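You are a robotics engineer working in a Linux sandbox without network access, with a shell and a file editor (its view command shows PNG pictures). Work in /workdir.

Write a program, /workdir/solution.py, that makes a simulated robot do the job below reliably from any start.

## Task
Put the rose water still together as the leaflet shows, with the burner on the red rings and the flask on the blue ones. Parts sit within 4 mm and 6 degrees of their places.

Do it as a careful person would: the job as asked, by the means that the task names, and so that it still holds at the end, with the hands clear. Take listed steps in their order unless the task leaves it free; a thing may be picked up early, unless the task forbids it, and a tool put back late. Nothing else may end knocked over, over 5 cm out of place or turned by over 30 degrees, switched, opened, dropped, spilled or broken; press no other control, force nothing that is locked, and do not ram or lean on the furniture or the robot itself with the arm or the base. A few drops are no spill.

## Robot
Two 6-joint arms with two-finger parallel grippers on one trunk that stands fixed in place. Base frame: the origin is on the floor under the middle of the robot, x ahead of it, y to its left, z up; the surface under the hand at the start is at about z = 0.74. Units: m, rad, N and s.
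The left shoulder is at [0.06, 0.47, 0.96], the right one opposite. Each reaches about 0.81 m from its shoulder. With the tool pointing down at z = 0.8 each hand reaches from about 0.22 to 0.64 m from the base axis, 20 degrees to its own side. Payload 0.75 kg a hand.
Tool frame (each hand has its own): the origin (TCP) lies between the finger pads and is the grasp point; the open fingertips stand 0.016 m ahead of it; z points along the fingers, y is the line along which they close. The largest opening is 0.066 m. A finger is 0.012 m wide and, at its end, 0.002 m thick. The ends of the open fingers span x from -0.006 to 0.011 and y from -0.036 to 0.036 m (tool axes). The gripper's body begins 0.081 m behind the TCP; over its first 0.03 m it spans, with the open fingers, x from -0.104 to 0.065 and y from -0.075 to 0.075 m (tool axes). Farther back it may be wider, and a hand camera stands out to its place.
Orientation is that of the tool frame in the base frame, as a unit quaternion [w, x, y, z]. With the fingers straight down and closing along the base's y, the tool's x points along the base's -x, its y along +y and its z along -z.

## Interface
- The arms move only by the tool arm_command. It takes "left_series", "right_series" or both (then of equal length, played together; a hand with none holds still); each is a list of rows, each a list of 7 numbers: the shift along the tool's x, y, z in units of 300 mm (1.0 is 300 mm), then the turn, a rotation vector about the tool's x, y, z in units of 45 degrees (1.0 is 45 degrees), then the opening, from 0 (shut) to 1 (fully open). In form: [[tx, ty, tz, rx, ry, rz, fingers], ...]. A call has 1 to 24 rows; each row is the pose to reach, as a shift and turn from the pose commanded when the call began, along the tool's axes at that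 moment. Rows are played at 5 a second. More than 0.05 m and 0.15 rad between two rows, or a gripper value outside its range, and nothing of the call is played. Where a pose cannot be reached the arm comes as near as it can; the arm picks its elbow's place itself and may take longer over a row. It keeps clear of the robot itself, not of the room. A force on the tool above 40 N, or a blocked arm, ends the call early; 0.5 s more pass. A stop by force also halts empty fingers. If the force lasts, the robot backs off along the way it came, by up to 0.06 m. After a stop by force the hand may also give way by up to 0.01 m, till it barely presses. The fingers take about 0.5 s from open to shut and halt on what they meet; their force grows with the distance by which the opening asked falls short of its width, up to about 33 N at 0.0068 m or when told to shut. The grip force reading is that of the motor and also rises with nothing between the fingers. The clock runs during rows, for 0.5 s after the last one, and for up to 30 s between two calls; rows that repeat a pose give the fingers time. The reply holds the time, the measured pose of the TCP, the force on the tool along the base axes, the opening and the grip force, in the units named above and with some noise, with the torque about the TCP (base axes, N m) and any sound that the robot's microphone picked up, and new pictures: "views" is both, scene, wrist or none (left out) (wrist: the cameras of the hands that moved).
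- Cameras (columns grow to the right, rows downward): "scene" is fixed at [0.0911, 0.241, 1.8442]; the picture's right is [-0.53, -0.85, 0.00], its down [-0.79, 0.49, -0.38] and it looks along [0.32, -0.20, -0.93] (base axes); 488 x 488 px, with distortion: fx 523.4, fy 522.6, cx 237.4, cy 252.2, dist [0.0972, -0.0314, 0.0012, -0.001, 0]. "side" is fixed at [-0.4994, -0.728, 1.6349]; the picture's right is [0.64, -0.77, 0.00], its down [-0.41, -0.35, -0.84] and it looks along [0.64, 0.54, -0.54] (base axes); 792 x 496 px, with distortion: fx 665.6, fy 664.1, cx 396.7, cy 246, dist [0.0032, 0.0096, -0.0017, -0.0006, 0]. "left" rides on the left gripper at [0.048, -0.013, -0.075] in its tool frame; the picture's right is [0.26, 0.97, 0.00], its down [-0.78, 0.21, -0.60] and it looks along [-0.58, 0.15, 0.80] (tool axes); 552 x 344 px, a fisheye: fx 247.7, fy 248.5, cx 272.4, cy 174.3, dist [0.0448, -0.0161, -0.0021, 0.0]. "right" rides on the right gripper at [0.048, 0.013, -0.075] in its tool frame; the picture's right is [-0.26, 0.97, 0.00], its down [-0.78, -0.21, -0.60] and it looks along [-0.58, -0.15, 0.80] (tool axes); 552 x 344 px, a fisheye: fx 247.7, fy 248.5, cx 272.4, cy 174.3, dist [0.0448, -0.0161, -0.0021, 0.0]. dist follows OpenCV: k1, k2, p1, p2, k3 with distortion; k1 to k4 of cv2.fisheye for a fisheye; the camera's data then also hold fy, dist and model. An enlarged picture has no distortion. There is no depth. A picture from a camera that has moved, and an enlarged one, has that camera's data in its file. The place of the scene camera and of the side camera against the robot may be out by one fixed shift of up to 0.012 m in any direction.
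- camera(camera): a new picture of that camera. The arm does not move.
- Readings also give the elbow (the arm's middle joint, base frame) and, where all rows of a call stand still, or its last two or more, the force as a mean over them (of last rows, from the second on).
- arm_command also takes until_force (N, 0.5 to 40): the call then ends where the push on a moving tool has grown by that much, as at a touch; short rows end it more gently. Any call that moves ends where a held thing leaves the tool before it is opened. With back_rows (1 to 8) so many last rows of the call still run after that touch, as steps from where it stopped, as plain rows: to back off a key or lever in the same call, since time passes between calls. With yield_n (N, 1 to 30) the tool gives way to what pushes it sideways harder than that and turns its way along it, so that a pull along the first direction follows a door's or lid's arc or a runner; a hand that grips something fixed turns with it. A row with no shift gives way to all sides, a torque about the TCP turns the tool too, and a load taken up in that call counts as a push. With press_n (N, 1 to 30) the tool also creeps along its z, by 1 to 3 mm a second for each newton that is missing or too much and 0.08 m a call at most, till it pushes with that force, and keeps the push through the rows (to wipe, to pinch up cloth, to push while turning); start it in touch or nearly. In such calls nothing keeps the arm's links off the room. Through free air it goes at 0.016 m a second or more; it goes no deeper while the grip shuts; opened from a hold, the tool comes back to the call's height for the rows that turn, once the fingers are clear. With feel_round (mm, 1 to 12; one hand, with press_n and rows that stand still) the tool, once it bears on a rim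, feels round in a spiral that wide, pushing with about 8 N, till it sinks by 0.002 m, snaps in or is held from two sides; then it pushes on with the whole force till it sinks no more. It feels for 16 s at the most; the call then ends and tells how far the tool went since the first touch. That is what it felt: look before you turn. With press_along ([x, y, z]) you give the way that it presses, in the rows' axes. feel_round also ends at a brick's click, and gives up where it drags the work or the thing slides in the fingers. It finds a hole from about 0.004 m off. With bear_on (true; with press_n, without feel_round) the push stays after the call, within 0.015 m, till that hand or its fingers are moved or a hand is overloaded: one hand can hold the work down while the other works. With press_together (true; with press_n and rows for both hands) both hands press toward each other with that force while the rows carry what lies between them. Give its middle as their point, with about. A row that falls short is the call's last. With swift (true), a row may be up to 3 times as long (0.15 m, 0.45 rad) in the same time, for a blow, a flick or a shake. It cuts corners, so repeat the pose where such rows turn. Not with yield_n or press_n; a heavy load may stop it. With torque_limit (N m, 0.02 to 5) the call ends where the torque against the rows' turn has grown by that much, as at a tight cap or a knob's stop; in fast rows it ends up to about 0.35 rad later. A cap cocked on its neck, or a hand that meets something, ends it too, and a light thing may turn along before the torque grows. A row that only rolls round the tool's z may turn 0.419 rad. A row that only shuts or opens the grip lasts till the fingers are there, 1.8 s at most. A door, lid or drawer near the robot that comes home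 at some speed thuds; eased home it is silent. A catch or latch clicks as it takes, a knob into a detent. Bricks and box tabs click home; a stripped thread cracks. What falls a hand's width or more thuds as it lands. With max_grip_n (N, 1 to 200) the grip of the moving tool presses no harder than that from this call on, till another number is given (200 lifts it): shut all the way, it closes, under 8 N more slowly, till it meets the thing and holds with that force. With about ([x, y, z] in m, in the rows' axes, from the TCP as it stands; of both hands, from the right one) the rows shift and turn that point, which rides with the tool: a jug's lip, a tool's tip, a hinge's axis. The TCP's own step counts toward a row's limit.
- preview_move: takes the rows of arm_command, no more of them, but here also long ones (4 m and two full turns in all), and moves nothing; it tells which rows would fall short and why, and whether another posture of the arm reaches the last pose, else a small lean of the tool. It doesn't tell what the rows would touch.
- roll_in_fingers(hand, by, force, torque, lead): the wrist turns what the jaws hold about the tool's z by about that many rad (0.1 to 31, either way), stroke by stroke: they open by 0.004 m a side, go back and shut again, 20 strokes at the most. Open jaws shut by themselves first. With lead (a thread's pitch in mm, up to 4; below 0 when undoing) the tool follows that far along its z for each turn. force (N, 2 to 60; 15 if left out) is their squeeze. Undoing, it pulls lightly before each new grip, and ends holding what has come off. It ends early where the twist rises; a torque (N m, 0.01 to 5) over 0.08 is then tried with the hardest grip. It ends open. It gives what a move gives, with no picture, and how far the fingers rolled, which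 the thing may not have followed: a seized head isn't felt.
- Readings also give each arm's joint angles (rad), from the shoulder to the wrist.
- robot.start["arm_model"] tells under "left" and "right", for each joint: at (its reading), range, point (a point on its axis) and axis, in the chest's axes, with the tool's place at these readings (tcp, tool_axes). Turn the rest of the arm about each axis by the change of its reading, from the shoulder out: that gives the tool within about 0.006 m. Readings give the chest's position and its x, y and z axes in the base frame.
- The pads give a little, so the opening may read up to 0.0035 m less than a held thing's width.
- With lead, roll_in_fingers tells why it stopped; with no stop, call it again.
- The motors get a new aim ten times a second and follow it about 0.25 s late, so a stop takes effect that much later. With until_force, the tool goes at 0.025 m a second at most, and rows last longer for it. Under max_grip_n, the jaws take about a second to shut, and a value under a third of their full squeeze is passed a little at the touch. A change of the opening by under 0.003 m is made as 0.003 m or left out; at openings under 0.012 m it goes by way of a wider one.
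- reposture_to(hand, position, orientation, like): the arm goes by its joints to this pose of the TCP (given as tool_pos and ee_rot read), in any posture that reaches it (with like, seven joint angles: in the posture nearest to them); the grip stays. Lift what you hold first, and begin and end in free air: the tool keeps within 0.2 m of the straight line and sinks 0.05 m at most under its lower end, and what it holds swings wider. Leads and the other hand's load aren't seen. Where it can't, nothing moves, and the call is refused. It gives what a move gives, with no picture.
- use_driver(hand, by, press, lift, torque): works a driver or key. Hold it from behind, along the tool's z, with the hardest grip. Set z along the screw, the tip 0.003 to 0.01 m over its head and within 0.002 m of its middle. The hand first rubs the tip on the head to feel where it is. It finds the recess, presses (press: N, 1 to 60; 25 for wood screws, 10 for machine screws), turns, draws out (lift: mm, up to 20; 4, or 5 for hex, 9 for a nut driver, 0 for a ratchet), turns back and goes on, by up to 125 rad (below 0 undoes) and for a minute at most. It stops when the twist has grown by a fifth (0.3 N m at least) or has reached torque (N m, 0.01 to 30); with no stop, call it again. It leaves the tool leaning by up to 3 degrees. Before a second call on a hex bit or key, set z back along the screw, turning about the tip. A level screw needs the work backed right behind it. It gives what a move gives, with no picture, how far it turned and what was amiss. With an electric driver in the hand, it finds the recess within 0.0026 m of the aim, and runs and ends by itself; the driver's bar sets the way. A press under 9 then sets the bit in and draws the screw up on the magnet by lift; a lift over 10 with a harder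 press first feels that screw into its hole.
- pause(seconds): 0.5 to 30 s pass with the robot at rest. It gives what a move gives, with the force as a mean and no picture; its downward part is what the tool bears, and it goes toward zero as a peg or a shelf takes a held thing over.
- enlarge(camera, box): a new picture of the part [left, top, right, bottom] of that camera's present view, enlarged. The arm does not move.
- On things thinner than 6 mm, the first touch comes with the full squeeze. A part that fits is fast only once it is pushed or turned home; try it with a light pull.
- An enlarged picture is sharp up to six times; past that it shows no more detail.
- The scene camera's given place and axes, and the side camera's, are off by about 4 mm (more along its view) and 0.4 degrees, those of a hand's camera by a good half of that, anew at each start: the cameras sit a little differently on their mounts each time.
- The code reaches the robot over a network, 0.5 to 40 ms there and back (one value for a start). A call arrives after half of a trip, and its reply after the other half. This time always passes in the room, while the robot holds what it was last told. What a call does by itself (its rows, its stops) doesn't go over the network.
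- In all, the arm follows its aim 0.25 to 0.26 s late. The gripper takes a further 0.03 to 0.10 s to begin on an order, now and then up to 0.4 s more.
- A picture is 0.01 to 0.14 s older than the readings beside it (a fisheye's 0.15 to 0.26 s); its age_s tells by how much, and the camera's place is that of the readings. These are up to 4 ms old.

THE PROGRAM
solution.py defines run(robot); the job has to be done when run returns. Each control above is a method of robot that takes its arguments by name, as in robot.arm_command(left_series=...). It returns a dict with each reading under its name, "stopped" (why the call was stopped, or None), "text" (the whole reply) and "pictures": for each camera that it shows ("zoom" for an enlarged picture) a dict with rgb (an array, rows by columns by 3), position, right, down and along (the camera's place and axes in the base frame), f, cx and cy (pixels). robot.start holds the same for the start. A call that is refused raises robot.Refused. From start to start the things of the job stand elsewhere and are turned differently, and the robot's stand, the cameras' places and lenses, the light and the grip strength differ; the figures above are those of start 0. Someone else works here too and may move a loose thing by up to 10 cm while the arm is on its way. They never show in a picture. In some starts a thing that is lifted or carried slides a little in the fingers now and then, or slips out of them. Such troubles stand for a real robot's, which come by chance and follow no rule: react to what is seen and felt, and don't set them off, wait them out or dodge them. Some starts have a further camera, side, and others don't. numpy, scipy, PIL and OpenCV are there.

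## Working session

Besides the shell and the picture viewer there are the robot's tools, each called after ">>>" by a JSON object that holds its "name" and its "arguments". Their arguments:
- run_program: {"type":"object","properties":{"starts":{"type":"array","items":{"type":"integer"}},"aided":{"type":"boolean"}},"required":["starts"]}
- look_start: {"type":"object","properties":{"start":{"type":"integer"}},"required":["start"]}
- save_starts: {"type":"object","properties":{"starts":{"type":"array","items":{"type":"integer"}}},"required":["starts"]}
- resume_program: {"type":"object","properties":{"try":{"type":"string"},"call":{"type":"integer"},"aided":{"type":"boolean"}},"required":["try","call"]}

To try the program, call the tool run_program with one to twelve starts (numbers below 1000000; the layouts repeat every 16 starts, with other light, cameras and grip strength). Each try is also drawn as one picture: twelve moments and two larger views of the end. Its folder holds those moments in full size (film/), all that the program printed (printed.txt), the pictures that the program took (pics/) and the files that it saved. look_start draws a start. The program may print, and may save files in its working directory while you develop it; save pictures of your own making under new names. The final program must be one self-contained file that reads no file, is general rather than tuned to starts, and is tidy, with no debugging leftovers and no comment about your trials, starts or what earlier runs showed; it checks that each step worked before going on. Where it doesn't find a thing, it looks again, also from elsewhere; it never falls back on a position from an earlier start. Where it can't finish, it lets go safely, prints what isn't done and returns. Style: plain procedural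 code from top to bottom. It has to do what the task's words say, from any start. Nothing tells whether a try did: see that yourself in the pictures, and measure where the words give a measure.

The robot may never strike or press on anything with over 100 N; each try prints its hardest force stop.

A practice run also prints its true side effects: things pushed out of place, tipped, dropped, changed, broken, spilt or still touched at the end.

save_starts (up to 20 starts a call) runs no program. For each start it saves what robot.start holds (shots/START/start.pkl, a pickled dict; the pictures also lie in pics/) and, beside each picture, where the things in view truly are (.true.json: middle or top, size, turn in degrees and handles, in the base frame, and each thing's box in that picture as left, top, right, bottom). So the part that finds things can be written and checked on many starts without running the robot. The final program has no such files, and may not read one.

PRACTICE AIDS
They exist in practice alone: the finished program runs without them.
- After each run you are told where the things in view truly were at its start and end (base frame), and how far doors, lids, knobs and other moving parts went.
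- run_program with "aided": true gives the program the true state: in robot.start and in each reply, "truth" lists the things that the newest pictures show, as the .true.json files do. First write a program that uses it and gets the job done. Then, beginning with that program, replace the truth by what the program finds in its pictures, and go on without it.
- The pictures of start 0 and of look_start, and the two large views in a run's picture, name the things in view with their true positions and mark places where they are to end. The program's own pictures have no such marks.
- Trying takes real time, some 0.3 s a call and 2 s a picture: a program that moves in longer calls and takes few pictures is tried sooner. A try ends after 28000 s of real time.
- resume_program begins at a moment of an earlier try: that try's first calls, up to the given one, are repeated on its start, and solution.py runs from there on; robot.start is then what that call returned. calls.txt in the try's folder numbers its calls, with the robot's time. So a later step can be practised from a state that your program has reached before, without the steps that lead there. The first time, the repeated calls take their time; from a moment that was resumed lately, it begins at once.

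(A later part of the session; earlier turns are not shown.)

```bash
cd /workdir && (python dev/t15.py > /tmp/t15.out 2>&1 &) ; cat src/35_space.py src/40_motion.py src/45_look.py
```

```text
# ---------------------------------------------------------------- free space

SIDEWAYS, ELBOW_SIDEWAYS = 0.615, 0.52
STAND_FRONT, STAND_TOP = 0.19, 0.85


def hand_parts(world, hand):
    """The shapes of a hand, its forearm and its load."""
    return [name for name in world["pose"] if name in SHAPES and f"{hand} link 2" in lineage(world, name)]


def clearance(world, points, radii, names, most=0.025):
    """The least gap, up to most, between each set of balls and the named things."""
    radii = np.broadcast_to(radii, points.shape[:-1])
    gaps = np.full(radii.shape, most)
    for name in names:
        corners = apply(where(world, name), SHAPES[name]["hull"])
        outside = np.maximum(corners.min(axis=0) - points, points - corners.max(axis=0))
        near = np.maximum(np.maximum(outside[..., 0], outside[..., 1]), outside[..., 2]) - radii < gaps
        if near.any():
            local = apply(inverse(where(world, name)), points[near])
            gaps[near] = np.minimum(gaps[near], distance(SHAPES[name], local) - radii[near])
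    return gaps.min(axis=-1)


def room_gap(points, radii):
    """The least gap between each set of balls and the table, the robot's stand or the sides."""
    x, y, z = np.moveaxis(points, -1, 0)
    gaps = [z - TABLE, np.maximum(x - STAND_FRONT, z - STAND_TOP), SIDEWAYS - y]
    return np.min(np.min(gaps, axis=0) - radii, axis=-1)


def arm_gap(world, hand, q, opening, names, load=None):
    """For each posture, the least gap between the arm with its load and the room."""
    links, balls = arm_at(world, hand, q), hand_balls(opening)
    if load:
        skin = apply(world["pose"][load], SHAPES[load]["skin"])
        balls = np.vstack([balls, np.c_[skin, np.zeros(len(skin))]])
    forearm = apply(links[2], np.outer([0.15, 0.2, 0.25], UP))
    points = np.concatenate([apply(links[6], balls[:, :3]), forearm], axis=-2)
    radii = np.r_[balls[:, 3], [0.045] * 3]
    return np.min([clearance(world, points, radii, names), room_gap(points, radii),
                   ELBOW_SIDEWAYS + 0.012 - links[2][..., 1, 3]], axis=0)


def straight(world, hand, start, goal):
    """Joint angles along the tool's straight way from the posture start to the pose goal."""
    first = arm_at(world, hand, start)[6]
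    step = difference(goal, first)
    parts = np.linspace(0, 1, int(norm(step[:3]) / 0.012) + 2)[1:]
    return np.vstack([start, reach(world, hand, np.array([nudged(first, p * step) for p in parts]))])


def overhang(world, hand, q):
    """How much too near the table's edge a hand's load would be carried in these postures."""
    load = held_by(world, hand)
    if not load:
        return 0
    places = apply(arm_at(world, hand, q)[6] @ world["pose"][load], SHAPES[load]["middle"])
    return np.maximum(0, world["edge"] + 0.07 - places[:, 0]).mean()


def route(world, hand, goal, opening):
    """Joint angles along a short clear way to a posture: out, across and in."""
    load = held_by(world, hand)
    names = things(world) + hand_parts(world, other(hand))
    legs = []
    for q in (world[hand]["q"], goal):
        tool = arm_at(world, hand, q)[6]
        inward = unit((SHOULDER[hand] - tool[:3, 3]) * [1, 1, 0])
        legs.append([])
        for rise in (0, 0.03, 0.06, 0.1, 0.14, 0.19, 0.25, 0.31):
            for back in (0, 0.04, 0.12):
                way = straight(world, hand, q, shifted(tool, rise * UP + back * inward))
                if leeway(way).min() >= min(0, leeway(q)) - 0.02:
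                    gaps = arm_gap(world, hand, way, opening, names, load)
                    legs[-1].append((way, gaps))
    for margin in (0.018, 0.008):
        outs, ins = ([way for way, gaps in found if gaps[-1] > margin
                      and gaps.min() > min(margin / 2, gaps[0] - 2 * MM)] for found in legs)
        ends = [[arm_at(world, hand, way[[0, -1]])[6][:, :3, 3] for way in ways] for ways in (outs, ins)]
        lengths = {(i, j): norm(a[1] - a[0]) + norm(b[1] - a[1]) + norm(b[1] - b[0])
                   + 5 * overhang(world, hand, np.linspace(outs[i][-1], ins[j][-1], 5))
                   for i, a in enumerate(ends[0]) for j, b in enumerate(ends[1])}
        for i, j in sorted(lengths, key=lengths.get):
            a, b = outs[i][-1], ins[j][-1]
            across = np.linspace(a, b, int(norm((b - a) * [6, 6, 4, 2, 2, 1]) / 0.2) + 2)
            if all(arm_gap(world, hand, across[k::4], opening, names, load).min(initial=1) > margin
                   for k in (2, 0, 1, 3)):
                return np.vstack([outs[i], across, ins[j][::-1]])
    raise Trouble(f"the {hand} hand finds no clear way")


# ---------------------------------------------------------------- moving the arms

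def play(robot, world, hand, aims):
    """Sends the arm through these commanded joint angles, one row for each."""
    arm = world[hand]
    tools = [tool_at(hand, arm["aim"])]
    for goal in tool_at(hand, aims):
        first, step = tools[-1], difference(goal, tools[-1])
        count = int(max(norm(step[:3]) / 0.048, norm(step[3:]) / 0.14)) + 1
        tools += [nudged(first, step * (k + 1) / count) for k in range(count)]
    while len(tools) > 1:
        steps = np.array([difference(inverse(tools[0]) @ t, np.eye(4)) for t in tools[1:25]])
        steps = steps[np.maximum.accumulate(norm(steps[:, 3:])) < 2.5]
        rows = np.c_[steps[:, :3] / 0.3, steps[:, 3:] / (45 * DEG),
                     np.full(len(steps), arm["opening"] / WIDEST)]
        reply = robot.arm_command(**{f"{hand}_series": rows.tolist()})
        take_reading(world, hand, reply)
        world["thud"] |= "thud" in reply["text"]
        if reply["stopped"] or "out of reach" in reply["text"]:
            arm["aim"] = arm["q"] + lead(world, hand, arm["q"], 0)
            raise Trouble(reply["stopped"] or f"the {hand} hand fell short")
        tools = tools[len(steps):]
    arm["aim"] = aims[-1]


def lead(world, hand, q, sense):
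    """How far commands must run ahead of joints that turn in this sense, for weight and friction."""
    links = arm_at(world, hand, q)
    out = norm((links[3][..., :2, 3] + links[6][..., :2, 3]) / 2 - SHOULDER[hand][:2])[..., None]
    sag = np.array([0, 0, 6.5, 0, 1.5, 0]) + out * [0, 49.5, 0, 0, 0, 0]
    friction = np.array([2.8, 5, 7.5, 2.7, 4, 3.5]) + out * [0, 31, 0, 0, 0, 0]
    return (sense * friction - sag) / 1000


def follow(robot, world, hand, way, pace):
    """Leads the joints along a way, easing in and out; pace is the longest row (m)."""
    tools = tool_at(hand, way)
    steps = np.array([difference(b, a) for a, b in zip(tools, tools[1:])])
    marks = np.r_[0, np.cumsum(np.maximum(norm(steps[:, :3]), 0.3 * norm(steps[:, 3:])) + 1e-9)]
    count = np.arange(int(marks[-1] / pace) + 4)
    speeds = np.minimum(1, np.minimum(0.35 * (count + 1), 0.15 * 2.0 ** count[::-1]))
    times = np.cumsum(np.r_[speeds, np.zeros(4 if marks[-1] > 0.06 else 1)]) / speeds.sum() * marks[-1]
    q, lately = (np.column_stack([np.interp(t, marks, column) for column in way.T])
                 for t in (times, times - 0.012))
    play(robot, world, hand, q + lead(world, hand, q, np.clip((q - lately) / 0.002, -1, 1)))


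def glide(robot, world, hand, goal, pace=0.012):
    way = straight(world, hand, world[hand]["q"], goal)
    if leeway(way[1:]).min() < -0.1:
        raise Trouble(f"the {hand} hand cannot reach")
    follow(robot, world, hand, way, pace)


def travel(robot, world, hand, goal, opening=None):
    """Goes round whatever is in the way to a pose, and sets the fingers before it arrives."""
    arm, q = world[hand], reach(world, hand, goal)
    opening = arm["opening"] if opening is None else opening
    if leeway(q) < -0.1:
        raise Trouble(f"the {hand} hand cannot reach")
    if np.abs(q - arm["q"]).max() > 0.03:
        follow(robot, world, hand, route(world, hand, q, max(opening, arm["width"])), 0.035)
    if opening != arm["opening"]:
        set_fingers(robot, world, hand, opening)


def settle(robot, world, hand, goal, point, tolerance):
    """Glides to a pose, and again until a point of the tool's frame is where that pose puts it."""
    for _ in range(5):
        glide(robot, world, hand, goal)
        if norm((apply(where(world, hand), point) - apply(goal, point)) / tolerance) < 1:
            return


def set_fingers(robot, world, hand, opening):
    world[hand]["opening"] = min(opening, WIDEST)
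    play(robot, world, hand, np.tile(world[hand]["aim"], (2, 1)))


def pointing(position, azimuth, tilt):
    """A tool pose whose fingers lean from straight down toward an azimuth."""
    return pose(position, about(2, azimuth) @ about(1, np.pi - tilt))


def backed(tool, way):
    return tool @ pose(-way * UP)


def withdraw(robot, world, hand):
    """Raises an arm from its work, straight up if it is too hemmed in to plan a way."""
    q = world[hand]["q"]
    raised = np.clip(q - [0, 0.25, 0, 0, 0, 0], JOINT_LOW, JOINT_HIGH)
    way = np.array([q, raised])
    with contextlib.suppress(Trouble):
        way = route(world, hand, raised, world[hand]["width"])
    follow(robot, world, hand, way, 0.02)


def park(robot, world, hand):
    """Takes a hand out of the scene camera's view, and gives it an exactly known command."""
    side = np.sign(SHOULDER[hand][1])
    goal = pointing((0.04, 0.2 * side, 0.98), -95 * DEG * side, 0)
    if things(world):
        travel(robot, world, hand, arm_at(world, hand, joints_for(hand, goal))[6], WIDEST)
    world[hand]["aim"] = joints_for(hand, goal)
    take_reading(world, hand, robot.reposture_to(
        hand=hand, position=goal[:3, 3].tolist(),
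        orientation=np.roll(Rotation.from_matrix(goal[:3, :3]).as_quat(), 1).tolist(),
        like=np.insert(world[hand]["aim"] * SENSE[hand], 2, 0).tolist()))


# ---------------------------------------------------------------- looking

# The share of its edges that a picture confirms by chance, and for a thing that is there.
CHANCE_MATCH, GOOD_MATCH = 0.2, 0.42
# Spreads (shift, turn) to allow a thing in turn when it is looked at again.
AT_REST = [(0.7 * MM, 0.6 * DEG), (4 * MM, 6 * DEG)]
ROUGHLY = [(3 * MM, 6 * DEG), (7 * MM, 13 * DEG)]
IN_HAND = np.array([(1, 0.3, 1, 10, 25, 10), (4, 0.7, 4, 50, 150, 50), (7, 1, 7, 80, 300, 80)]) / 1000


def close_up(robot, world, camera, point, radius):
    """A list with the enlarged view of a ball in the room; empty if the camera cannot see it."""
    lens = world["lenses"][camera]
    local = apply(inverse(where(world, camera + " eye")), point)
    centre, size = project(lens, local), np.array(lens["rgb"].shape[1::-1])
    half = int(np.clip(lens["f"] * radius / norm(local), 36, size.min() / 2))
    if local[2] < 0.02 or np.any(np.abs(centre - size / 2) > size / 2 + half / 2):
        return []
    x, y = (int(value) for value in np.clip(centre, half, size - half))
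    reply = robot.enlarge(camera=camera, box=[x - half, y - half, x + half, y + half])
    return [take_view(world, camera, reply["pictures"]["zoom"])]


def in_sight(world, view, name):
    """Whether half or more of a thing should show in a view."""
    return richness(name, match_of(world, [view], [name])[1]) > 0.8


def look_around(robot, world, hand):
    """Calibrates an arm by all that its camera sees, and notes loose parts that have gone."""
    views = [take_view(world, hand, robot.camera(camera=hand)["pictures"][hand])]
    eye = where(world, hand + " eye")[:3, 3]
    names = [name for name in things(world, "leaflet") if norm(middle(world, name) - eye) < 0.6]
    trial = snapshot(world)
    fit(trial, views, names)
    matches = {name: match_of(trial, views, [name])[0] for name in names}
    if sum(match > GOOD_MATCH for match in matches.values()) > 1:
        fit(world, views, [name for name in names if matches[name] > GOOD_MATCH])
        for name in names:
            if (name in STEPS and not seated(world, name) and matches[name] < 0.25
                    and norm(middle(world, name) - eye) < 0.3 and in_sight(world, views[0], name)
                    and not examine(robot, world, name, [hand])):
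                world["lost"].add(name)


def sunk(world, name):
    """Whether a part would be well below the ground."""
    corners = apply(where(world, name), SHAPES[name]["hull"])
    return name in STEPS and corners[:, 2].min() < ground(world, corners).min() - 8 * MM


def confirm(world, views, name, spreads, beside=(), pivot=None, guesses=()):
    """Fits a thing: as it is, with freer cameras, with wider spreads, and from further guesses.

    Gives how well it matches in the first view; if it is not seen there, all stays as it was.
    """
    best, score = None, -np.inf
    tries = [(world["pose"][name], spread) for spread in (spreads[0], *spreads)]
    for attempt, (guess, spread) in enumerate(tries + [(t, spreads[0]) for t in guesses]):
        trial = snapshot(world)
        trial["pose"][name] = guess
        loosen(trial, name, spread, pivot)
        for frame in [*beside, *[world["parent"][view["eye"]] for view in views]]:
            if attempt == 1 and frame in HANDS:
                loosen(trial, frame, (3 * MM, 0.014))
            elif attempt and (frame in STEPS or frame in HANDS):
                loosen(trial, frame, (1.5 * MM, 0.007))
        fit(trial, views, [name, *beside])
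        match, amount = match_of(trial, views[:1], [name])
        tumbled = angle_between(trial["pose"][name][:3, 2], world["pose"][name][:3, 2]) > 40 * DEG
        if match < GOOD_MATCH or tumbled and match * richness(name, amount) < 0.48 or sunk(trial, name):
            continue
        matches, amounts = np.array([match_of(trial, [view], [thing])
                                     for thing in (name, *beside) for view in views]).T
        own = np.arange(len(amounts)) < len(views)
        worth = matches - CHANCE_MATCH + 0.02 * (attempt == 0) - 0.04 * tumbled * own
        if worth @ (np.sqrt(amounts) * (1 + 2 * own)) > score:
            best, score = trial, worth @ (np.sqrt(amounts) * (1 + 2 * own))
        if matches[amounts > 25].min(initial=1) > 0.55 and not len(guesses):
            break
    if not best:
        return 0
    world.update(best)
    return match_of(world, views[:1], [name])[0]


def neighbours(world, name, count=3):
    """The nearest things, which help to place a camera."""
    skin = apply(where(world, name), SHAPES[name]["skin"])
    gaps = {thing: clearance(world, skin, 0, [thing], 0.1) for thing in things(world, name, "leaflet", *SOCKETS)}
    return [thing for thing in sorted(gaps, key=gaps.get)[:count] if gaps[thing] < 0.1]


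def note_ground(world, name):
    """Tells the filter that a loose part touches the ground, if it is seen to be that near it."""
    t, cov, slot = where(world, name), world["cov"], world["slot"][name]
    corners = apply(t, SHAPES[name]["hull"])
    heights = corners[:, 2] - ground(world, corners)
    if abs(heights.min()) < 5 * MM:
        low = heights < heights.min() + 2 * MM
        rates = np.r_[UP, np.cross(corners[low].mean(axis=0) - t[:3, 3], UP)]
        gain = cov[:, slot] @ rates / (rates @ cov[np.ix_(slot, slot)] @ rates + (1.5 * MM) ** 2)
        correct(world, dict(world["pose"]), -gain * (heights.min() + 0.3 * MM))
        world["cov"] = cov - np.outer(gain, rates @ cov[slot])


def sight(robot, world, name, cameras, spreads, pivot=None, guesses=()):
    """Takes close views of a thing and fits it, together with its neighbours."""
    point, radius = middle(world, name) - 0.01 * UP, SHAPES[name]["radius"] + 0.025
    views = [view for camera in cameras for view in close_up(robot, world, camera, point, radius)]
    views.sort(key=lambda view: match_of(world, [view], [name])[1] < 12)
    beside = neighbours(world, name)
    for thing in beside:
        loosen(world, thing, (0.4 * MM, 0.4 * MM, 0.2 * MM, 0.003, 0.003, 0.003))
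    match = confirm(world, views, name, spreads, beside, pivot, guesses)
    if match and name in STEPS and not world["parent"][name]:
        note_ground(world, name)
    return match


def check_still(robot, world, name, hand):
    """Sights a thing that should not have moved with both hands' cameras, if need be twice."""
    if not any(sight(robot, world, name, [first, other(first)], AT_REST) for first in (hand, other(hand))):
        lose(world, name)


def examine(robot, world, name, cameras):
    """Sights a thing whose pose is only roughly known: it may lie flatter, be turned or end for end."""
    t, centre, guesses = world["pose"][name], SHAPES[name]["middle"], []
    if name in STEPS:
        tilts = np.abs(lying_tilts(name))
        tilt = tilts[np.abs(tilts - angle_between(t[:3, 2], UP)).argmin()]
        flat = swing(t[:3, 2], about(2, heading(t[:3, 2])) @ about(1, tilt) @ UP) @ t[:3, :3]
        ways = [flat, t[:3, :3]] + [flat @ about(0, np.pi)] * int(abs(np.cos(tilt)) < 0.2)
        spins = about(2, np.arange(0, {"coil": 360, "tripod": 120}.get(name, 1), 30) * DEG)
        guesses = pose(apply(t, centre), np.vstack([way @ spins for way in ways])) @ pose(-centre)
    return sight(robot, world, name, cameras, ROUGHLY, guesses=guesses)


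def examine_all_round(robot, world, name, cameras):
    """Sights a part that may have tumbled, trying it with its axis in every direction."""
    t, weight = where(world, name), SHAPES[name]["skin"].mean(axis=0)
    turns = turns_for(np.arange(7) * 30 * DEG, 30 * DEG)
    guesses = pose(apply(t, weight), turns) @ pose(-weight)
    if hover(world, name, t) < 0.01:
        guesses = [shifted(guess, -hover(world, name, guess) * UP) for guess in guesses]
    return sight(robot, world, name, cameras, ROUGHLY, guesses=guesses)


def watch_place(hand):
    return np.array([0.34, 0.37 * np.sign(SHOULDER[hand][1]), 1.0])


def watch(robot, world, hand):
    """Has an idle hand look at the base from its own side."""
    place = watch_place(hand)
    if norm(where(world, hand)[:3, 3] - place) > 0.05:
        target = middle(world, "base") if "base" in world["pose"] else [0.47, 0, TABLE]
        travel(robot, world, hand, pointing(place, heading(target - place), 33 * DEG), WIDEST)
        look_around(robot, world, hand)
```

```bash
cd /workdir && cat src/50_survey.py
```

```text
# ---------------------------------------------------------------- finding things

AREA = np.array([(0.15, -0.66), (1.1, 0.64)])
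GRAIN = 0.8 * MM
BORDER = 110


def top_view(robot, world, camera):
    """A camera's enlarged pictures of the table, joined into one view straight down."""
    eye, lens = where(world, camera + " eye"), world["lenses"][camera]
    down = pose(eye[:3, 3], about(0, np.pi))
    set_frame(world, camera + " top eye", inverse(eye) @ down, parent=camera + " eye")
    xs, ys = np.arange(*AREA[:, 0], GRAIN), np.arange(*AREA[::-1, 1], -GRAIN)
    to_eye = inverse(eye)[:3] @ [[GRAIN, 0, xs[0]], [0, -GRAIN, ys[0]], [0, 0, TABLE], [0, 0, 1]]
    spots = np.mgrid[50:len(xs) - 50:20, 50:len(ys) - 50:20, 1:2].reshape(3, -1).T @ to_eye.T
    pixels, size = project(lens, spots[spots[:, 2] > 0.7 * norm(spots)]), lens["rgb"].shape[1::-1]
    pixels = pixels[np.all((pixels > 0) & (pixels < size), axis=1)]
    first, total = pixels.min(axis=0), np.zeros((len(ys), len(xs), 4), np.float32)
    for cell in np.unique((pixels - first) // 132, axis=0):
        x, y = (int(value) for value in np.clip(first + cell * 132 - 10, 0, np.subtract(size, 152)))
        tile = robot.enlarge(camera=camera, box=[x, y, x + 152, y + 152])["pictures"]["zoom"]
        to_tile = [[tile["f"], 0, tile["cx"] - 0.5], [0, tile.get("fy", tile["f"]), tile["cy"] - 0.5], UP]
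        fade = np.outer(*map(np.bartlett, tile["rgb"].shape[:2]))[..., None]
        total += cv2.warpPerspective(np.float32(np.dstack([tile["rgb"] * fade, fade])), to_tile @ to_eye,
                                     (len(xs), len(ys)), flags=cv2.INTER_LINEAR | cv2.WARP_INVERSE_MAP)
    return view_of({"rgb": np.uint8(total[..., :3] / (total[..., 3:] + 1e-9)),
                    "f": (eye[2, 3] - TABLE) / GRAIN, "cx": (eye[0, 3] - xs[0]) / GRAIN + 0.5,
                    "cy": (ys[0] - eye[1, 3]) / GRAIN + 0.5}, camera + " top")


# Colours as log(red / green), log(blue / green) and log(green), each less that of the boards'
# mats, and how widely each of the three varies over a thing.
COPPER, STEEL = (0.56, -0.46, -0.55, 0.16, 0.14, 0.55), (0.09, -0.06, 0.4, 0.07, 0.08, 0.35)
COLOURS = {
    "base": (0.08, -0.05, 0.24, 0.04, 0.04, 0.25), "stove": (0.09, -0.03, -0.9, 0.06, 0.06, 0.35),
    "tripod": (0.09, -0.03, -0.45, 0.06, 0.06, 0.4), "boiler": COPPER, "bucket": COPPER,
    "dome": COPPER, "pipe": COPPER, "coil": COPPER, "column": (0.26, -0.72, -0.45, 0.09, 0.2, 0.4),
    "burner": (0.28, -0.86, -0.2, 0.08, 0.16, 0.4), "basket": (0.45, 0.05, -0.4, 0.35, 0.16, 0.4),
    "flask": (-0.38, 0.53, -0.3, 0.13, 0.13, 0.4), "funnel": STEEL, "thermometer": STEEL,
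    "wick": STEEL,
}
# Scores from which a find is taken as sure, and as worth a closer look.
SURE, LIKELY = 0.63, 0.42


def pixels_of(world, view, points):
    return project(view, apply(inverse(where(world, view["eye"])), points))


def point_at(world, view, pixels, height):
    eye = where(world, view["eye"])
    rays = (pixels + 0.5 - [view["cx"], view["cy"]]) @ eye[:3, :2].T + view["f"] * eye[:3, 2]
    return eye[:3, 3] + rays * (height - eye[2, 3]) / rays[..., 2:]


def sampled(image, pixels):
    return cv2.remap(image, np.float32(pixels[None]), None, cv2.INTER_LINEAR)[0]


def ground(world, points):
    """The height of the table, a board or the base under each point."""
    heights = np.full(len(points), TABLE)
    for name, size in (*[(board, (140, 150, 10)) for board in SOCKETS], ("base", (128, 62, 16))):
        if name in world["pose"]:
            local = apply(inverse(where(world, name)), points)
            heights[np.all(np.abs(local[:, :2]) < np.multiply(size[:2], MM), axis=1)] += size[2] * MM
    return heights


def hover(world, name, t):
    """How far a part at the pose t would be above the ground."""
    corners = apply(t, SHAPES[name]["hull"])
    return np.min(corners[:, 2] - ground(world, corners))


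def weight_height(name, tilts):
    """How high a part's weight is over a flat top, for these turns about its x axis."""
    corners = SHAPES[name]["hull"] - SHAPES[name]["skin"].mean(axis=0) * UP
    return -np.min(about(0, tilts)[:, 2] @ corners.T, axis=1)


@functools.cache
def resting_tilts(name, margin):
    """The turns about its x axis in which a part lies on a flat top, even if rocked by margin degrees."""
    tilts = np.arange(-179, 181) * DEG
    heights = weight_height(name, tilts)
    hollow = np.all([np.roll(heights, side * step) < np.roll(heights, side * (step + 1))
                     for step in range(margin) for side in (-1, 1)], axis=0)
    return tilts[hollow & (np.abs(np.cos(tilts)) < 0.5 if name == "pipe" else tilts >= 0)]


def lying_tilts(name):
    """The tilts in which a part may be found: upright, or in any way that it can lie."""
    return np.array([0] + [tilt for tilt in resting_tilts(name, 3) if abs(tilt) > 40 * DEG])


def oddness(name, rotations):
    """How unlikely it is to find a thing turned like this."""
    tilts = angle_between(rotations[..., :3, 2], UP)
    askew = np.abs(tilts[..., None] - lying_tilts(name)).min(axis=-1)
    return 0.15 * askew + 0.015 * tilts ** 2


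def turns_for(tilts, step, is_round=True):
    """Rotations with these tilts toward all sides, about a step apart."""
    counts = np.ceil(2 * np.pi * (np.sin(tilts) + 1e-6 if is_round else np.ones(len(tilts))) / step)
    return np.array([about(2, 2 * np.pi * k / count) @ about(0, tilt)
                     for tilt, count in zip(tilts, counts) for k in np.arange(count)])


@functools.cache
def likely_turns(name, propped):
    """The rotations in which to look for a thing: as it lies flat, or propped on a board's edge."""
    if name not in STEPS:
        return about(2, np.arange(*((0, 360, 3) if name == "base" else (-116, -63, 1))) * DEG)
    step = np.clip(6 * MM / SHAPES[name]["radius"], 4 * DEG, 14 * DEG)
    slants = np.arange(step, 29 * DEG, step) if propped and name != "pipe" else np.zeros(0)
    return turns_for(np.add.outer(lying_tilts(name), np.r_[0, slants, -slants]).ravel(), step, name != "pipe")


def read_colours(world, view):
    """Gives a top view its hues at half size, and how common each of them is on the table."""
    logs = np.log(np.float32(cv2.pyrDown(view["rgb"])) + 10)
    mat = np.mgrid[-120:121:10, -120:121:10, 10:11].reshape(3, -1).T * MM
    mats = np.vstack([sampled(logs, pixels_of(world, view, apply(where(world, board), mat)) / 2)
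                      for board in SOCKETS])
    mats = mats[mats[:, 1] > np.percentile(mats[:, 1], 90) - 0.6]
    hues = (logs - np.median(mats, axis=0)) @ np.float32([[1, 0, 0], [-1, -1, 1], [0, 1, 0]])
    spots = point_at(world, view, 2 * np.indices(hues.shape[1::-1]).T, TABLE)
    if "edge" not in world:
        rows = np.abs(spots[:, 0, 1]) < 0.45
        wood = cv2.erode(np.uint8(hues[rows] @ [0.5, 1, 0] < -0.08), np.ones((9, 5)))
        world["edge"] = spots[rows][0, int(np.median(wood.argmax(axis=1))) - 2, 0]
    on_table = (np.abs(spots[..., 0] - world["edge"] - 0.28) < 0.29) & (np.abs(spots[..., 1]) < SIDEWAYS)
    on_table &= cv2.erode(logs[..., 1], np.ones((7, 7))) > np.log(10.5)
    patches = cv2.connectedComponents(np.uint8((hues[..., 0] > 0.25) & (hues[..., 1] > 0.06)))[1]
    cloth = np.uint8((patches > 0) & (np.bincount(patches.ravel())[patches] > 1300))
    on_table &= cv2.distanceTransform(1 - cloth, cv2.DIST_L2, 3) > 13
    bins = np.int32(np.clip(hues / [0.06, 0.06, 0.2] + 24, 0, 47)) @ [48 * 48, 48, 1]
    common = np.bincount(bins[on_table], minlength=48 ** 3)[bins] / on_table.sum() / (0.06 * 0.06 * 0.2)
    view.update(hues=hues, spots=spots, common=np.float32(common), open=on_table)


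def colour_odds(view, name):
    """How likely each pixel that is still unexplained shows the thing."""
    mean, spread = np.float32(COLOURS[name]).reshape(2, 3)
    density = np.exp(-0.5 * norm((view["hues"] - mean) / spread) ** 2) / (16 * spread.prod())
    return view["open"] * density / (density + view["common"] + 0.006 / spread.prod())


def covered(world, view, name):
    """A window of a top view at half size, and the pixels in it that a thing covers."""
    t = where(world, name)
    pixels = pixels_of(world, view, apply(t, SHAPES[name]["hull"]))[:, ::-1] / 2
    low = np.clip(pixels.min(axis=0) - 8, 0, np.subtract(view["open"].shape, 2))
    window = tuple(map(slice, np.int32(low), np.int32(np.maximum(pixels.max(axis=0) + 8, low + 2))))
    spots = apply(inverse(t), view["spots"][window].reshape(-1, 3))
    hidden = hides(SHAPES[name], spots, apply(inverse(t), where(world, view["eye"])[:3, 3]))
    return window, hidden.reshape(view["open"][window].shape)


def explain(world, view, name):
    """Takes the pixels of a known thing, or the edges of a flat one, out of the search."""
    window, inside = covered(world, view, name)
    marks = np.zeros(view["open"].shape, np.uint8)
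    marks[window] = inside
    if name == "base" or name in SOCKETS:
        marks = cv2.morphologyEx(marks, cv2.MORPH_GRADIENT, np.ones((3, 3)))
        for line in outlines(world, [view], [name]):
            strokes = line["pixels"][:, None] + line["normals"][:, None, ::-1] * [[2, -2], [-2, 2]]
            cv2.polylines(marks, np.int32(strokes / 2 + 0.5), False, 1)
    view["open"] &= cv2.dilate(marks, np.ones((3, 3))) == 0


@functools.cache
def sketch(name, eye):
    """A hundred short strokes along a thing's edges as seen from an eye, and the amount of edge."""
    points, tangents, weights = edges(SHAPES[name], np.array(eye))
    i = evenly(weights, 100)
    return np.vstack([points[i], points[i] + MM * tangents[i]]), weights.sum()


def richness(name, amount):
    """A match counts for more, the more of a thing's edges it takes in."""
    return (amount / sketch(name, (0.3, 0.3, 1))[1]) ** 0.3


def scan(world, view, name, evidence, pixel, reach, rotations):
    """Slides a thing's outlines over the evidence round a pixel; the best score and pose of each."""
    shape, eye = SHAPES[name], where(world, view["eye"])
    half, found = int(reach / GRAIN / 2), []
    windows = np.lib.stride_tricks.sliding_window_view(evidence, (2 * half + 1,) * 2, axis=(1, 2))
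    to_eye = eye[:3, 3] - point_at(world, view, pixel, TABLE)
    if name in STEPS and name != "pipe":
        rotations = rotations @ about(2, heading(to_eye @ rotations))
    heights = TABLE + 5 * MM * (name in STEPS) - np.min(
        rotations[:, 2] @ (shape["hull"] - shape["middle"]).T, axis=1, keepdims=True)
    seen_as = inverse(eye) @ pose(point_at(world, view, pixel, heights), rotations) @ pose(-shape["middle"])
    for rotation, t in zip(rotations, seen_as):
        strokes, amount = sketch(name, tuple(np.round(to_eye @ rotation * 20) / 20))
        here, ahead = project(view, apply(t, strokes)).reshape(2, -1, 2)
        slopes = np.round(heading(ahead - here) * 8 / np.pi + 4).astype(int) % 8
        corners = np.round(here / 2).astype(int) + BORDER - half
        scores = windows[(slopes, *np.clip(corners, 0, np.subtract(windows.shape[1:3], 1)).T)].mean(axis=0)
        found.append((2 * scores.max() * richness(name, amount), *divmod(scores.argmax(), len(scores))))
    found = np.array(found)
    places = point_at(world, view, pixel + 2 * (found[:, 1:] - half), heights)
    return zip(found[:, 0] - oddness(name, rotations), pose(places, rotations))


def best_of(name, found, count, per_place):
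    """The poses with the best scores that differ from each other."""
    chosen, axis = [], 0 if name in ("base", "pipe", *FIXTURES) else 2
    for _, guess in sorted(found, key=lambda item: -item[0]):
        near = [t for t in chosen if norm(t[:3, 3] - guess[:3, 3]) < 0.7 * SHAPES[name]["radius"]]
        if len(near) < per_place and all(t[:3, axis] @ guess[:3, axis] < 0.98 for t in near):
            chosen.append(guess)
        if len(chosen) == count:
            break
    return chosen


def refine(world, view, name, guess, odds):
    """Fits a thing from a guess at its middle and rotation; gives a score and its pose."""
    trial, t = snapshot(world), guess @ pose(-SHAPES[name]["middle"])
    trial["cov"] *= 0
    ray = where(world, view["eye"])[:3, 3] - guess[:3, 3]
    for _ in range(2):
        if name in STEPS:
            set_frame(trial, name, shifted(t, -hover(world, name, t) * ray / ray[2]),
                      np.array([2, 2, 1, 100, 100, 100]) / 1000)
        else:
            set_frame(trial, name, t, ROUGHLY[0])
        fit(trial, [view], [name])
        t = where(trial, name)
    score, amount = match_of(trial, [view], [name])
    score *= richness(name, amount)
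    if name in STEPS and amount:
        window, inside = covered(trial, view, name)
        around = cv2.distanceTransform(np.uint8(~inside), cv2.DIST_L2, 3)
        tint, spill = (odds[window][some].sum() / max(1, some.sum())
                       for some in (inside, (around > 1) & (around < 6)))
        clash = -clearance(world, apply(t, SHAPES[name]["skin"]), 0, things(world, name, *SOCKETS), -3 * MM) - 3 * MM
        pixels = outline(trial, view, name)["pixels"]
        score *= min(1, 0.5 + sampled(np.float32(view["open"]), pixels / 2).mean())
        score += 0.4 * (tint - spill) - oddness(name, t) - 20 * clash
    elif name == "base":
        rings = SHAPES[name]["creases"][SHAPES[name]["creases"][:, 2] > 18 * MM, :3]
        hues = sampled(view["hues"], pixels_of(world, view, apply(t, rings)) / 2)
        score += min(0, np.mean((hues[:, 1] - hues[:, 0]) * np.sign(rings[:, 0])) - 0.1)
    return score, t


def detect(world, view, name):
    """Looks for a thing all over a top view; gives the best score and pose."""
    radius, evidence, odds = SHAPES[name]["radius"], edge_maps(view, 1), None
    if name in FIXTURES:
        before, *way, reach = FIXTURES[name]
        places = [np.r_[where(world, before)[:2, 3] + way, TABLE + SHAPES[name]["middle"][2]]]
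    else:
        reach, places, odds = 0.012 + 0.7 * radius, [], colour_odds(view, name)
        evidence = evidence * np.float32(0.3 * view["open"] + 0.7 * cv2.dilate(odds, np.ones((5, 5))))[..., None]
        size = (int(min(radius, 0.05) / GRAIN) | 1,) * 2
        blobs = np.sqrt(np.abs(cv2.blur(np.maximum(evidence, 0) ** 2, size))).sum(axis=2)
        for _ in range(16):
            at = cv2.minMaxLoc(blobs)[3]
            places.append(view["spots"][at[::-1]])
            cv2.circle(blobs, at, int(0.6 * reach / GRAIN), 0, -1)
    if radius > 0.03:
        evidence = (evidence + cv2.blur(cv2.dilate(evidence, np.ones((3, 3))), (3, 3))) / 2
    evidence = np.pad(evidence.T.copy(), ((0, 0), (BORDER, BORDER), (BORDER, BORDER)))
    for propped in (False, True):
        found = [item for pixel in pixels_of(world, view, np.array(places))
                 for item in scan(world, view, name, evidence, pixel, reach, likely_turns(name, propped))]
        reach, places = 0.015, [t[:3, 3] for t in best_of(name, found, 3, 1)]
    found = [refine(world, view, name, guess, odds)
             for guess in best_of(name, found, 8 if name in STEPS else 2, 5)]
    if name in ("coil", "tripod"):
        spins = about(2, np.arange(1, 8) * np.pi / 4 / WAYS_ROUND.get(name, 1))
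        found += [refine(world, view, name, t @ pose(SHAPES[name]["middle"], spin), odds)
                  for t in best_of(name, found, 2, 2) for spin in spins]
    return max(found, key=lambda item: item[0])


def check_table(world, view):
    """Places the scene camera anew by the known things, and notes those that it no longer sees."""
    loosen(world, "scene eye", (5 * MM, 0.3 * DEG))
    fit(world, [view], things(world, *world["lost"]))
    for name in things(world, *FIXTURES, *world["lost"]):
        if (not riders(world, name) and in_sight(world, view, name)
                and not confirm(snapshot(world), [view], name, AT_REST)):
            world["lost"].add(name)
    for name in world["lost"].intersection(things(world)):
        if not seated(world, name) and not riders(world, name):
            del world["pose"][name], world["parent"][name]


def search_table(world, view, scores):
    """Looks for the lost things in a top view, and enters each where it has scored best so far."""
    for name in FIXTURES:
        if name in world["lost"]:
            set_frame(world, name, detect(world, view, name)[1], (3 * MM, 2 * DEG))
            world["lost"].remove(name)
    read_colours(world, view)
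    for name in world["pose"]:
        if name in SHAPES and name not in world["lost"]:
            explain(world, view, name)
    for name in [name for name in COLOURS if name in world["lost"]]:
        score, t = detect(world, view, name)
        if score > (SURE + 0.08 if seated(world, name) else scores.get(name, LIKELY)):
            if seated(world, name):
                world["lost"].update([STEPS[name][0], *riders(world, name)])
            set_frame(world, name, t, (3 * MM, 3 * DEG))
            explain(world, view, name)
            scores[name] = score
            if score > SURE or name == "base":
                world["lost"].remove(name)


def search_seats(robot, world):
    """Looks for each lost part in its seat, where that is ready for it."""
    for name, (host, *_) in STEPS.items():
        if name in world["lost"] and (host == "base" or seated(world, host)):
            before = [world[key].get(name) for key in ("pose", "parent")]
            set_frame(world, name, shifted(seat_of(world, name), 2 * MM * UP))
            if (any(examine(robot, world, name, hands) > 0.52 for hands in (HANDS, HANDS[::-1]))
                    or world["tried"][name] and examine_all_round(robot, world, name, HANDS) > 0.58):
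                world["lost"].remove(name)
                note_seat(world, name)
            elif before[0] is None:
                del world["pose"][name], world["parent"][name]
            else:
                set_frame(world, name, before[0], (2 * MM, 2 * DEG), before[1])


def survey(robot, world):
    """Finds all things: from above, and those still in doubt also with the hands' cameras."""
    for hand in HANDS:
        park(robot, world, hand)
    view, scores = top_view(robot, world, "scene"), {}
    if things(world):
        check_table(world, view)
        world["strayed"] |= world["lost"]
    search_table(world, view, scores)
    world.update(surveys=world["surveys"] + 1, thud=False)
    for hand in HANDS:
        watch(robot, world, hand)
    if "base" in world["pose"]:
        search_seats(robot, world)
    for hand in HANDS[::-1]:
        if world["lost"]:
            side, out = np.sign(SHOULDER[hand][1]), (0.35, 0.27, 0.15)[world["surveys"] % 3]
            travel(robot, world, hand, pointing((world["edge"] + 0.11, side * out, 1.1), -0.3 * side, 0))
            look_around(robot, world, hand)
            search_table(world, top_view(robot, world, hand), scores)
            watch(robot, world, hand)
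    world["lost"].difference_update(things(world))
```

```bash
cd /workdir && cat src/60_plan.py
```

```text
# ---------------------------------------------------------------- choosing a grip

STANDOFF = 0.04
LIFT = 0.03
EXTRA_MOVE = 3
STEADY = 7
SHOVE, SHOVE_OPENING = 0.04, 8 * MM
# The base turns about a point this many times as far from its middle as the ring that is pulled.
TRAIL = 3.5
# How far from its shoulder each hand works easily over the rings that it serves.
EASY_REACH = [("left", RED, 0.65), ("right", BLUE, 0.66), ("right", RED, 0.695)]


@functools.cache
def grips_of(name):
    """All ways to hold a thing: tool poses in its frame, with the facts about each."""
    found = []
    spins = np.arange(24) * 15 * DEG
    for kind, (*sizes, penalty) in enumerate(GRIPS[name]):
        height, radius, width, slack, depth = np.array(sizes) * MM
        axes = GRIP_AXES[name][kind] if name in GRIP_AXES else np.eye(4)
        pad = np.array([3 * MM, 0, 0.016 - depth])
        shut, wide = hand_balls(width + (6 if radius else 3) * MM), hand_balls(width + slack)
        balls = np.vstack([shut] + [wide - [0, 0, way, -MM] for way in (0, 0.01, 0.025)])
        for step in range(48):
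            tools = (axes @ pose(rotation=about(2, spins))
                     @ pose((0, radius, height), about(1, -step * 7.5 * DEG)) @ pose(-pad))
            sides = [tools] + [tools @ pose((0, -2 * radius, 0))] * bool(radius)
            for side, tools in enumerate(sides):
                points = apply(tools, balls[:, :3]).reshape(-1, 3)
                gaps = distance(SHAPES[name], points).reshape(len(spins), -1) - balls[:, 3]
                for i in np.flatnonzero(gaps.min(axis=1) > -0.3 * MM):
                    family = ((2 * kind + side) * 48 + step) * 24 + i % (24 // WAYS_ROUND.get(name, 24))
                    found.append((tools[i], pad, width, width + slack, penalty, family))
    facts = ("tool", "pad", "width", "opening", "penalty", "family")
    return dict(zip(facts, map(np.array, zip(*found))))


def awkwardness(world, hand, tools, opening, names, rise, daring=False):
    """A cost for working at each tool pose, from where the hand backs off or rises; inf: no way.

    Plans keep a little reach and room in reserve, which a daring hand uses up.
    """
    q = reach(world, hand, np.stack([tools, backed(tools, STANDOFF / 2), backed(tools, STANDOFF),
                                     shifted(tools, rise * UP)]))
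    room, gap = leeway(q).min(axis=0) + 0.06 * daring, np.full(len(tools), 0.025)
    for postures in q:
        fine = (room > 0) & (gap > MM)
        if fine.any():
            gaps = arm_gap(world, hand, postures[fine], opening, names)
            gap[fine] = np.minimum(gap[fine], gaps + 2 * MM * daring)
    lean = angle_between(-tools[:, 2, :3], about(1, 12 * DEG) @ UP)
    cost = (0.15 / (np.abs(room) + 0.04) + 0.006 / (np.abs(gap) + MM) + 2 * lean ** 2
            + 0.25 * np.abs(q[0, :, 3]) + 0.1 * np.abs(q[0, :, 5]))
    return np.where((room > 0) & (gap > MM), cost, np.inf)


def obstacles(world, hand, name):
    """What a hand has to keep clear of at a thing; that takes in the other hand if it holds it."""
    holder = hand_parts(world, other(hand)) if held_by(world, other(hand)) == name else []
    return [thing for thing in things(world) + holder if thing != name]


def grip_costs(world, name, t, rise, now=False):
    """The costs (hands by grips) of holding a thing at the pose t, now or later."""
    grips = grips_of(name)
    costs = np.tile(grips["penalty"] / 2, (2, 1))
    for row, hand in zip(costs, HANDS):
        names = obstacles(world, hand, name) if now else things(world, name)
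        for opening in np.unique(grips["opening"]):
            some = grips["opening"] == opening
            row[some] += awkwardness(world, hand, t @ grips["tool"][some], opening, names, rise)
    return costs


def by_family(name, costs):
    """For each grip, the least cost among those that differ from it only by the part's symmetry."""
    families = grips_of(name)["family"]
    least = np.full(families.max() + 1, np.inf)
    np.minimum.at(least, families, costs)
    return least[families]


def place_of(name):
    """Where a part belongs, in the frame of the base."""
    if name == "base":
        return np.zeros(3)
    host, x, z = STEPS[name][:3]
    return place_of(host) + np.array([x, 0, z]) * MM


def seat_of(world, name):
    """The pose in which a part sits on what is there now, drawn a little toward its true place."""
    host, x, z = STEPS[name][:3]
    base = where(world, "base")
    if name == "pipe":
        tall, low = (apply(where(world, part), SHAPES[part]["hull"][:, 2].max() * UP)
                     for part in ("dome", "coil"))
        height = where(world, "dome")[2, 3] + z * MM
        return pose([*(tall + low)[:2] / 2, height], about(2, heading(low - tall)))
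    tight = STEPS[name][4] * MM * UP
    point = apply(where(world, host), np.array([x, 0, z]) * MM + tight) - tight
    pull = (apply(base, place_of(name)) - point) * [1, 1, 0]
    return pose(point + unit(pull) * min(norm(pull), 0.4 * MM), about(2, heading(base[:3, 0])))


def note_seat(world, name):
    """Takes a part as seated if it is seen to sit true, and else as loose; tells which."""
    t, seat, centre = where(world, name), seat_of(world, name), SHAPES[name]["middle"]
    miss = apply(t, centre) - apply(seat, centre)
    true = norm(miss) < 3.8 * MM and miss[2] < 3 * MM and angle_between(t[:3, 2], UP) < 4.5 * DEG
    if true != seated(world, name):
        attach(world, name, STEPS[name][0] if true else None, (0.5 * MM, 0.5 * DEG))
    return true


def free_spots(world, name):
    """The roomiest level places for a part: on the left, in the middle, on the right, near both arms."""
    radius = SHAPES[name]["radius"]
    spots = np.mgrid[0.07:0.32:0.01, -0.4:0.45:0.01, 0:1].reshape(3, -1).T + [world["edge"], 0, 0]
    heights = np.array([ground(world, spots + about(2, angle) @ [radius, 0, 0])
                        for angle in np.arange(12) * 30 * DEG])
    spots[:, 2] = heights[0]
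    spots = spots[(np.ptp(heights, axis=0) == 0) & (heights[0] < TABLE + 0.012)]
    skins = np.vstack([apply(where(world, thing), SHAPES[thing]["skin"]) for thing in things(world, name)])
    room = KDTree(skins[skins[:, 2] > TABLE + 0.012, :2]).query(spots[:, :2])[0] - radius
    spots, room = spots[room > 5 * MM], np.minimum(room[room > 5 * MM], 0.05)
    if not len(spots):
        raise Trouble(f"there is no room for the {name}")
    ways = [0.15 * norm(spots[:, :2] - [world["edge"] + 0.19, y]) for y in (-0.25, 0, 0.3)]
    ways.append(0.8 * np.max([norm(spots - SHOULDER[hand]) for hand in HANDS], axis=0))
    return spots[np.unique(np.argmax(room - ways, axis=1))]


def resting_poses(world, name, tilts):
    """Poses with these tilts in which a part could be put down for a while."""
    poses = [pose(spot, about(2, yaw) @ about(0, tilt)) @ pose(-SHAPES[name]["middle"])
             for spot in free_spots(world, name) for tilt in tilts
             for yaw in np.arange(12 if name == "pipe" or np.sin(tilt) > 0.1 else 1) * 30 * DEG]
    return np.array([shifted(t, -hover(world, name, t) * UP) for t in poses])


def shakiness(name, poses):
    """How far (rad) a part in these poses is from one in which it rests firmly."""
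    tilts = angle_between(poses[:, :3, 2], UP)
    return np.abs(tilts[:, None] - np.abs(resting_tilts(name, 2 * STEADY))).min(axis=1)


def taking_costs(world, name, rise):
    """The costs (hands by grips) of taking a thing where it is; ways tried before cost more."""
    t = where(world, name)
    costs = grip_costs(world, name, t, rise, now=True)
    costs[[held_by(world, hand) is not None for hand in HANDS]] = np.inf
    for rotation in world["tried"][name]:
        alike = np.sum((t @ grips_of(name)["tool"])[:, :3, :3] * rotation, axis=(1, 2)) - 3
        costs += np.exp(5 * alike)
    return costs


def leaving_costs(world, name, t, rise):
    return np.array([by_family(name, row) for row in grip_costs(world, name, t, rise)])


def cheapest(name, costs):
    """The hand and the grip with the least of the costs (hands by grips)."""
    if not np.isfinite(costs.min()):
        raise Trouble(f"there is no way to take the {name}")
    hand, i = np.unravel_index(costs.argmin(), costs.shape)
    return HANDS[hand], {key: column[i] for key, column in grips_of(name).items()}


def plan_look(world, name):
    """The hand and its pose (as a grip) for a close look at a part."""
    point, options = middle(world, name), []
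    for hand, tilt, way in itertools.product(HANDS, (0, 25, 50, 70), (0.02, 0.06, 0.11, 0.18)):
        tool = backed(pointing(point, heading(point - SHOULDER[hand]), tilt * DEG), way)
        cost = 30 * way + awkwardness(world, hand, tool[None], WIDEST, things(world), 0)[0]
        options.append((cost, hand, {"tool": inverse(where(world, name)) @ tool, "opening": WIDEST}))
    cost, hand, grip = min(options, key=lambda option: option[0])
    if np.isinf(cost):
        lose(world, name)
    return hand, grip


def plan_handover(world, name, here, there):
    """The hand, grip and pose in which to hold a part out for the other hand to take it."""
    offers = [pose((world["edge"] + 0.13, y, z), about(2, yaw)) @ pose(-SHAPES[name]["middle"])
              for y, z in ((-0.14, 0.9), (0, 1.05), (0.14, 0.9)) for yaw in np.arange(12) * 30 * DEG]
    holding = np.array([grip_costs(world, name, t, LIFT) for t in offers])
    giving, taking = here + holding, (holding + there)[:, ::-1]
    hopes, grips = giving + taking.min(axis=2, keepdims=True), grips_of(name)
    balls = hand_balls(grips["opening"].max())
    balls = np.vstack([balls, balls - [0, 0, STANDOFF, 0]])
    centres, costs = apply(grips["tool"], balls[:, :3]), np.full(hopes.shape, np.inf)
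    for i, hand, k in np.transpose(np.unravel_index(np.argsort(hopes, axis=None)[:400], hopes.shape)):
        if hopes[i, hand, k] >= costs.min():
            break
        some = np.argsort(taking[i, hand])[:60]
        gaps = norm(centres[some, :, None] - centres[k]) - balls[:, 3:] - balls[:, 3]
        apart = gaps.min(axis=(1, 2)) > 0.012
        costs[i, hand, k] = giving[i, hand, k] + taking[i, hand, some[apart]].min(initial=np.inf)
    best = costs.min(axis=(1, 2)).argmin()
    return *cheapest(name, costs[best]), offers[best]


def plan_shove(world, name):
    """The hand, its start (as a grip) and the shift that best push a part to where it can be taken."""
    t, others, balls = where(world, name), things(world, name), hand_balls(SHOVE_OPENING)
    skin, lengths = apply(t, SHAPES[name]["skin"]), np.linspace(-0.01, SHOVE, 8)
    run_up = np.arange(-SHAPES[name]["radius"] - 0.04, 0.04, 3 * MM)
    best, least = None, np.inf
    for yaw in np.arange(12) * 30 * DEG:
        direction = about(2, yaw)[:, 0]
        swept = np.vstack([skin + length * direction + 3 * MM * UP for length in lengths[3:]])
        if clearance(world, swept, 0, others) < 0 or direction[0] < 0.5 and swept[:, 0].min() < world["edge"] + 0.06:
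            continue
        after = min(grip_costs(world, name, shifted(t, SHOVE * direction), LIFT).min(), 3 * EXTRA_MOVE)
        ends = middle(world, name) + np.outer([0, SHOVE], direction)
        after += 20 * norm(ends[1] - [world["edge"] + 0.15, 0, TABLE]) + 200 * np.ptp(ground(world, ends))
        for hand, tilt, roll, height in itertools.product(HANDS, (0, 20, 40), range(4), (4 * MM, 12 * MM)):
            tip = np.r_[skin[:, :2].mean(axis=0), skin[:, 2].min() + height]
            azimuth = heading(tip - SHOULDER[hand])
            tools = (pointing(tip + np.outer(run_up, direction), azimuth, tilt * DEG)
                     @ pose(-0.016 * UP, about(2, azimuth - yaw + roll * 90 * DEG)))
            touching = clearance(world, apply(tools, balls[:, :3]), balls[:, 3], [name]) < -MM
            way = shifted(tools[touching.argmax()], np.outer(lengths, direction))
            cost = after + roll % 2 + awkwardness(world, hand, way, SHOVE_OPENING, others, 0).max() / 2
            if touching.any() and cost < least:
                grip = {"tool": inverse(t) @ way[0], "opening": SHOVE_OPENING}
                best, least = (hand, grip, np.ptp(lengths) * direction), cost
    if not best:
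        world["lost"].add(name)
        raise Trouble(f"there is no way to take the {name}")
    return best


def plan_carry(world, name, aside):
    """The kind of a part's next move (seat, rest or offer), with its hand, grip and goal.

    Where no grip serves well at both ends, the part is put down once or twice on the way to its
    seat, or else passed from hand to hand.
    """
    here = taking_costs(world, name, LIFT)
    if np.isinf(here.min()):
        raise Trouble(f"there is no way to take the {name}")
    there = np.inf if aside else leaving_costs(world, name, seat_of(world, name), STEPS[name][3] * MM + 0.015)
    if (here + there).min() < 2 * EXTRA_MOVE:
        return "seat", *cheapest(name, here + there), None
    rests = resting_poses(world, name, resting_tilts(name, STEADY))
    tolls = EXTRA_MOVE + 2 * shakiness(name, rests)
    resting = np.array([leaving_costs(world, name, t, LIFT) for t in rests])
    if aside:
        onward = tolls + angle_between(rests[:, :3, 2], UP)
    else:
        onward = tolls + (resting + there).min(axis=(1, 2))
        further = (resting + onward[:, None, None]).min(axis=0)
        onward = tolls + (resting + np.minimum(there, further)).min(axis=(1, 2))
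    options = np.array([here + there, *(here + resting + onward[:, None, None])])
    if np.isinf(options.min()) and np.isfinite(np.min(there)):
        return "offer", *plan_handover(world, name, here, there)
    best = options.min(axis=(1, 2)).argmin()
    return "rest" if best else "seat", *cheapest(name, options[best]), (rests, onward)


def plan_move(world, name, aside):
    """Like plan_carry; a part that is too hard to grip where it lies is pushed first."""
    try:
        return plan_carry(world, name, aside)
    except Trouble:
        if name not in things(world) or taking_costs(world, name, LIFT).min() < EXTRA_MOVE:
            raise
        return "shove", *plan_shove(world, name)


def in_the_way(world, name):
    """A later part that has to be put aside before this one can be seated, if there is one."""
    skin = apply(seat_of(world, name), SHAPES[name]["skin"])
    sweep = np.vstack([skin + rise * MM * UP for rise in range(0, STEPS[name][3] + 60, 15)])
    later = [part for part in list(STEPS)[list(STEPS).index(name) + 1:] if part in world["pose"]]
    found = [part for part in later if clearance(world, sweep, 0, [part]) < 4 * MM]
    piled = [part for part in later if set(lineage(world, part)) & {name, *found}]
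    return piled[-1] if piled else None


def overreach(world, t):
    """By how much the rings of a base at the pose t are beyond the easy reach of the hands.

    The blue rings count as farther off where the tall side of the still will stand in front of them.
    """
    total = 0
    for hand, x, most in EASY_REACH:
        way = (apply(t, [x * MM, 0, 0]) - where(world, f"{hand} link 0")[:3, 3])[:2]
        behind = max(0, unit(way) @ t[:2, 0]) ** 6 * (x == BLUE)
        total += max(0, norm(way) + 0.035 * behind - most)
    return total


def plan_drag(world):
    """The hand, grip and way (poses) that best slide the base into reach; None if it is fine.

    The base is pulled by a ring, along the line in which the fingers close, and trails behind it.
    """
    base, skin, others = where(world, "base"), SHAPES["base"]["skin"], things(world, "base")
    if overreach(world, base) < 0.025:
        return None
    grips, costs = grips_of("base"), taking_costs(world, "base", LIFT)
    lengths = np.arange(25) * 5 * MM
    margins = np.minimum(0.3 * lengths - 2 * MM, 0.016)
    best, least = None, overreach(world, base) - 0.005
    for axes, (_, _, width, *_) in zip(GRIP_AXES["base"], GRIPS["base"]):
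        for direction in about(2, np.arange(24) * 15 * DEG)[:, :, 0]:
            square = np.abs((base @ grips["tool"])[:, :3, 1] @ direction) > 0.97
            fitting = np.where(square & (grips["width"] == width * MM), costs, np.inf)
            if np.isinf(fitting.min()):
                continue
            hand, grip = cheapest("base", fitting)
            way = [base]
            for ring in (base @ axes)[:3, 3] + np.outer(lengths[1:], direction):
                trail = (ring - apply(way[-1], -TRAIL * axes[:3, 3])) * axes[0, 3]
                way.append(pose(ring, about(2, heading(trail))) @ inverse(axes))
            way = np.array(way)
            points = apply(way, skin)
            gaps = np.minimum(clearance(world, points, 0, others), points[..., 0].min(axis=1) - world["edge"])
            effort = awkwardness(world, hand, way @ grip["tool"], grip["opening"], others, 0)
            sideways = abs(np.cross(unit(ring - SHOULDER[hand]), direction)[2])
            for i in np.flatnonzero(np.cumprod((gaps > margins) & np.isfinite(effort))):
                cost = (overreach(world, way[i]) + (0.1 + 0.15 * sideways) * lengths[i]
                        + 0.0015 * (fitting.min() + effort[i]))
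                if cost < least:
                    best, least = (hand, grip, way[:i + 1]), cost
    return best
```

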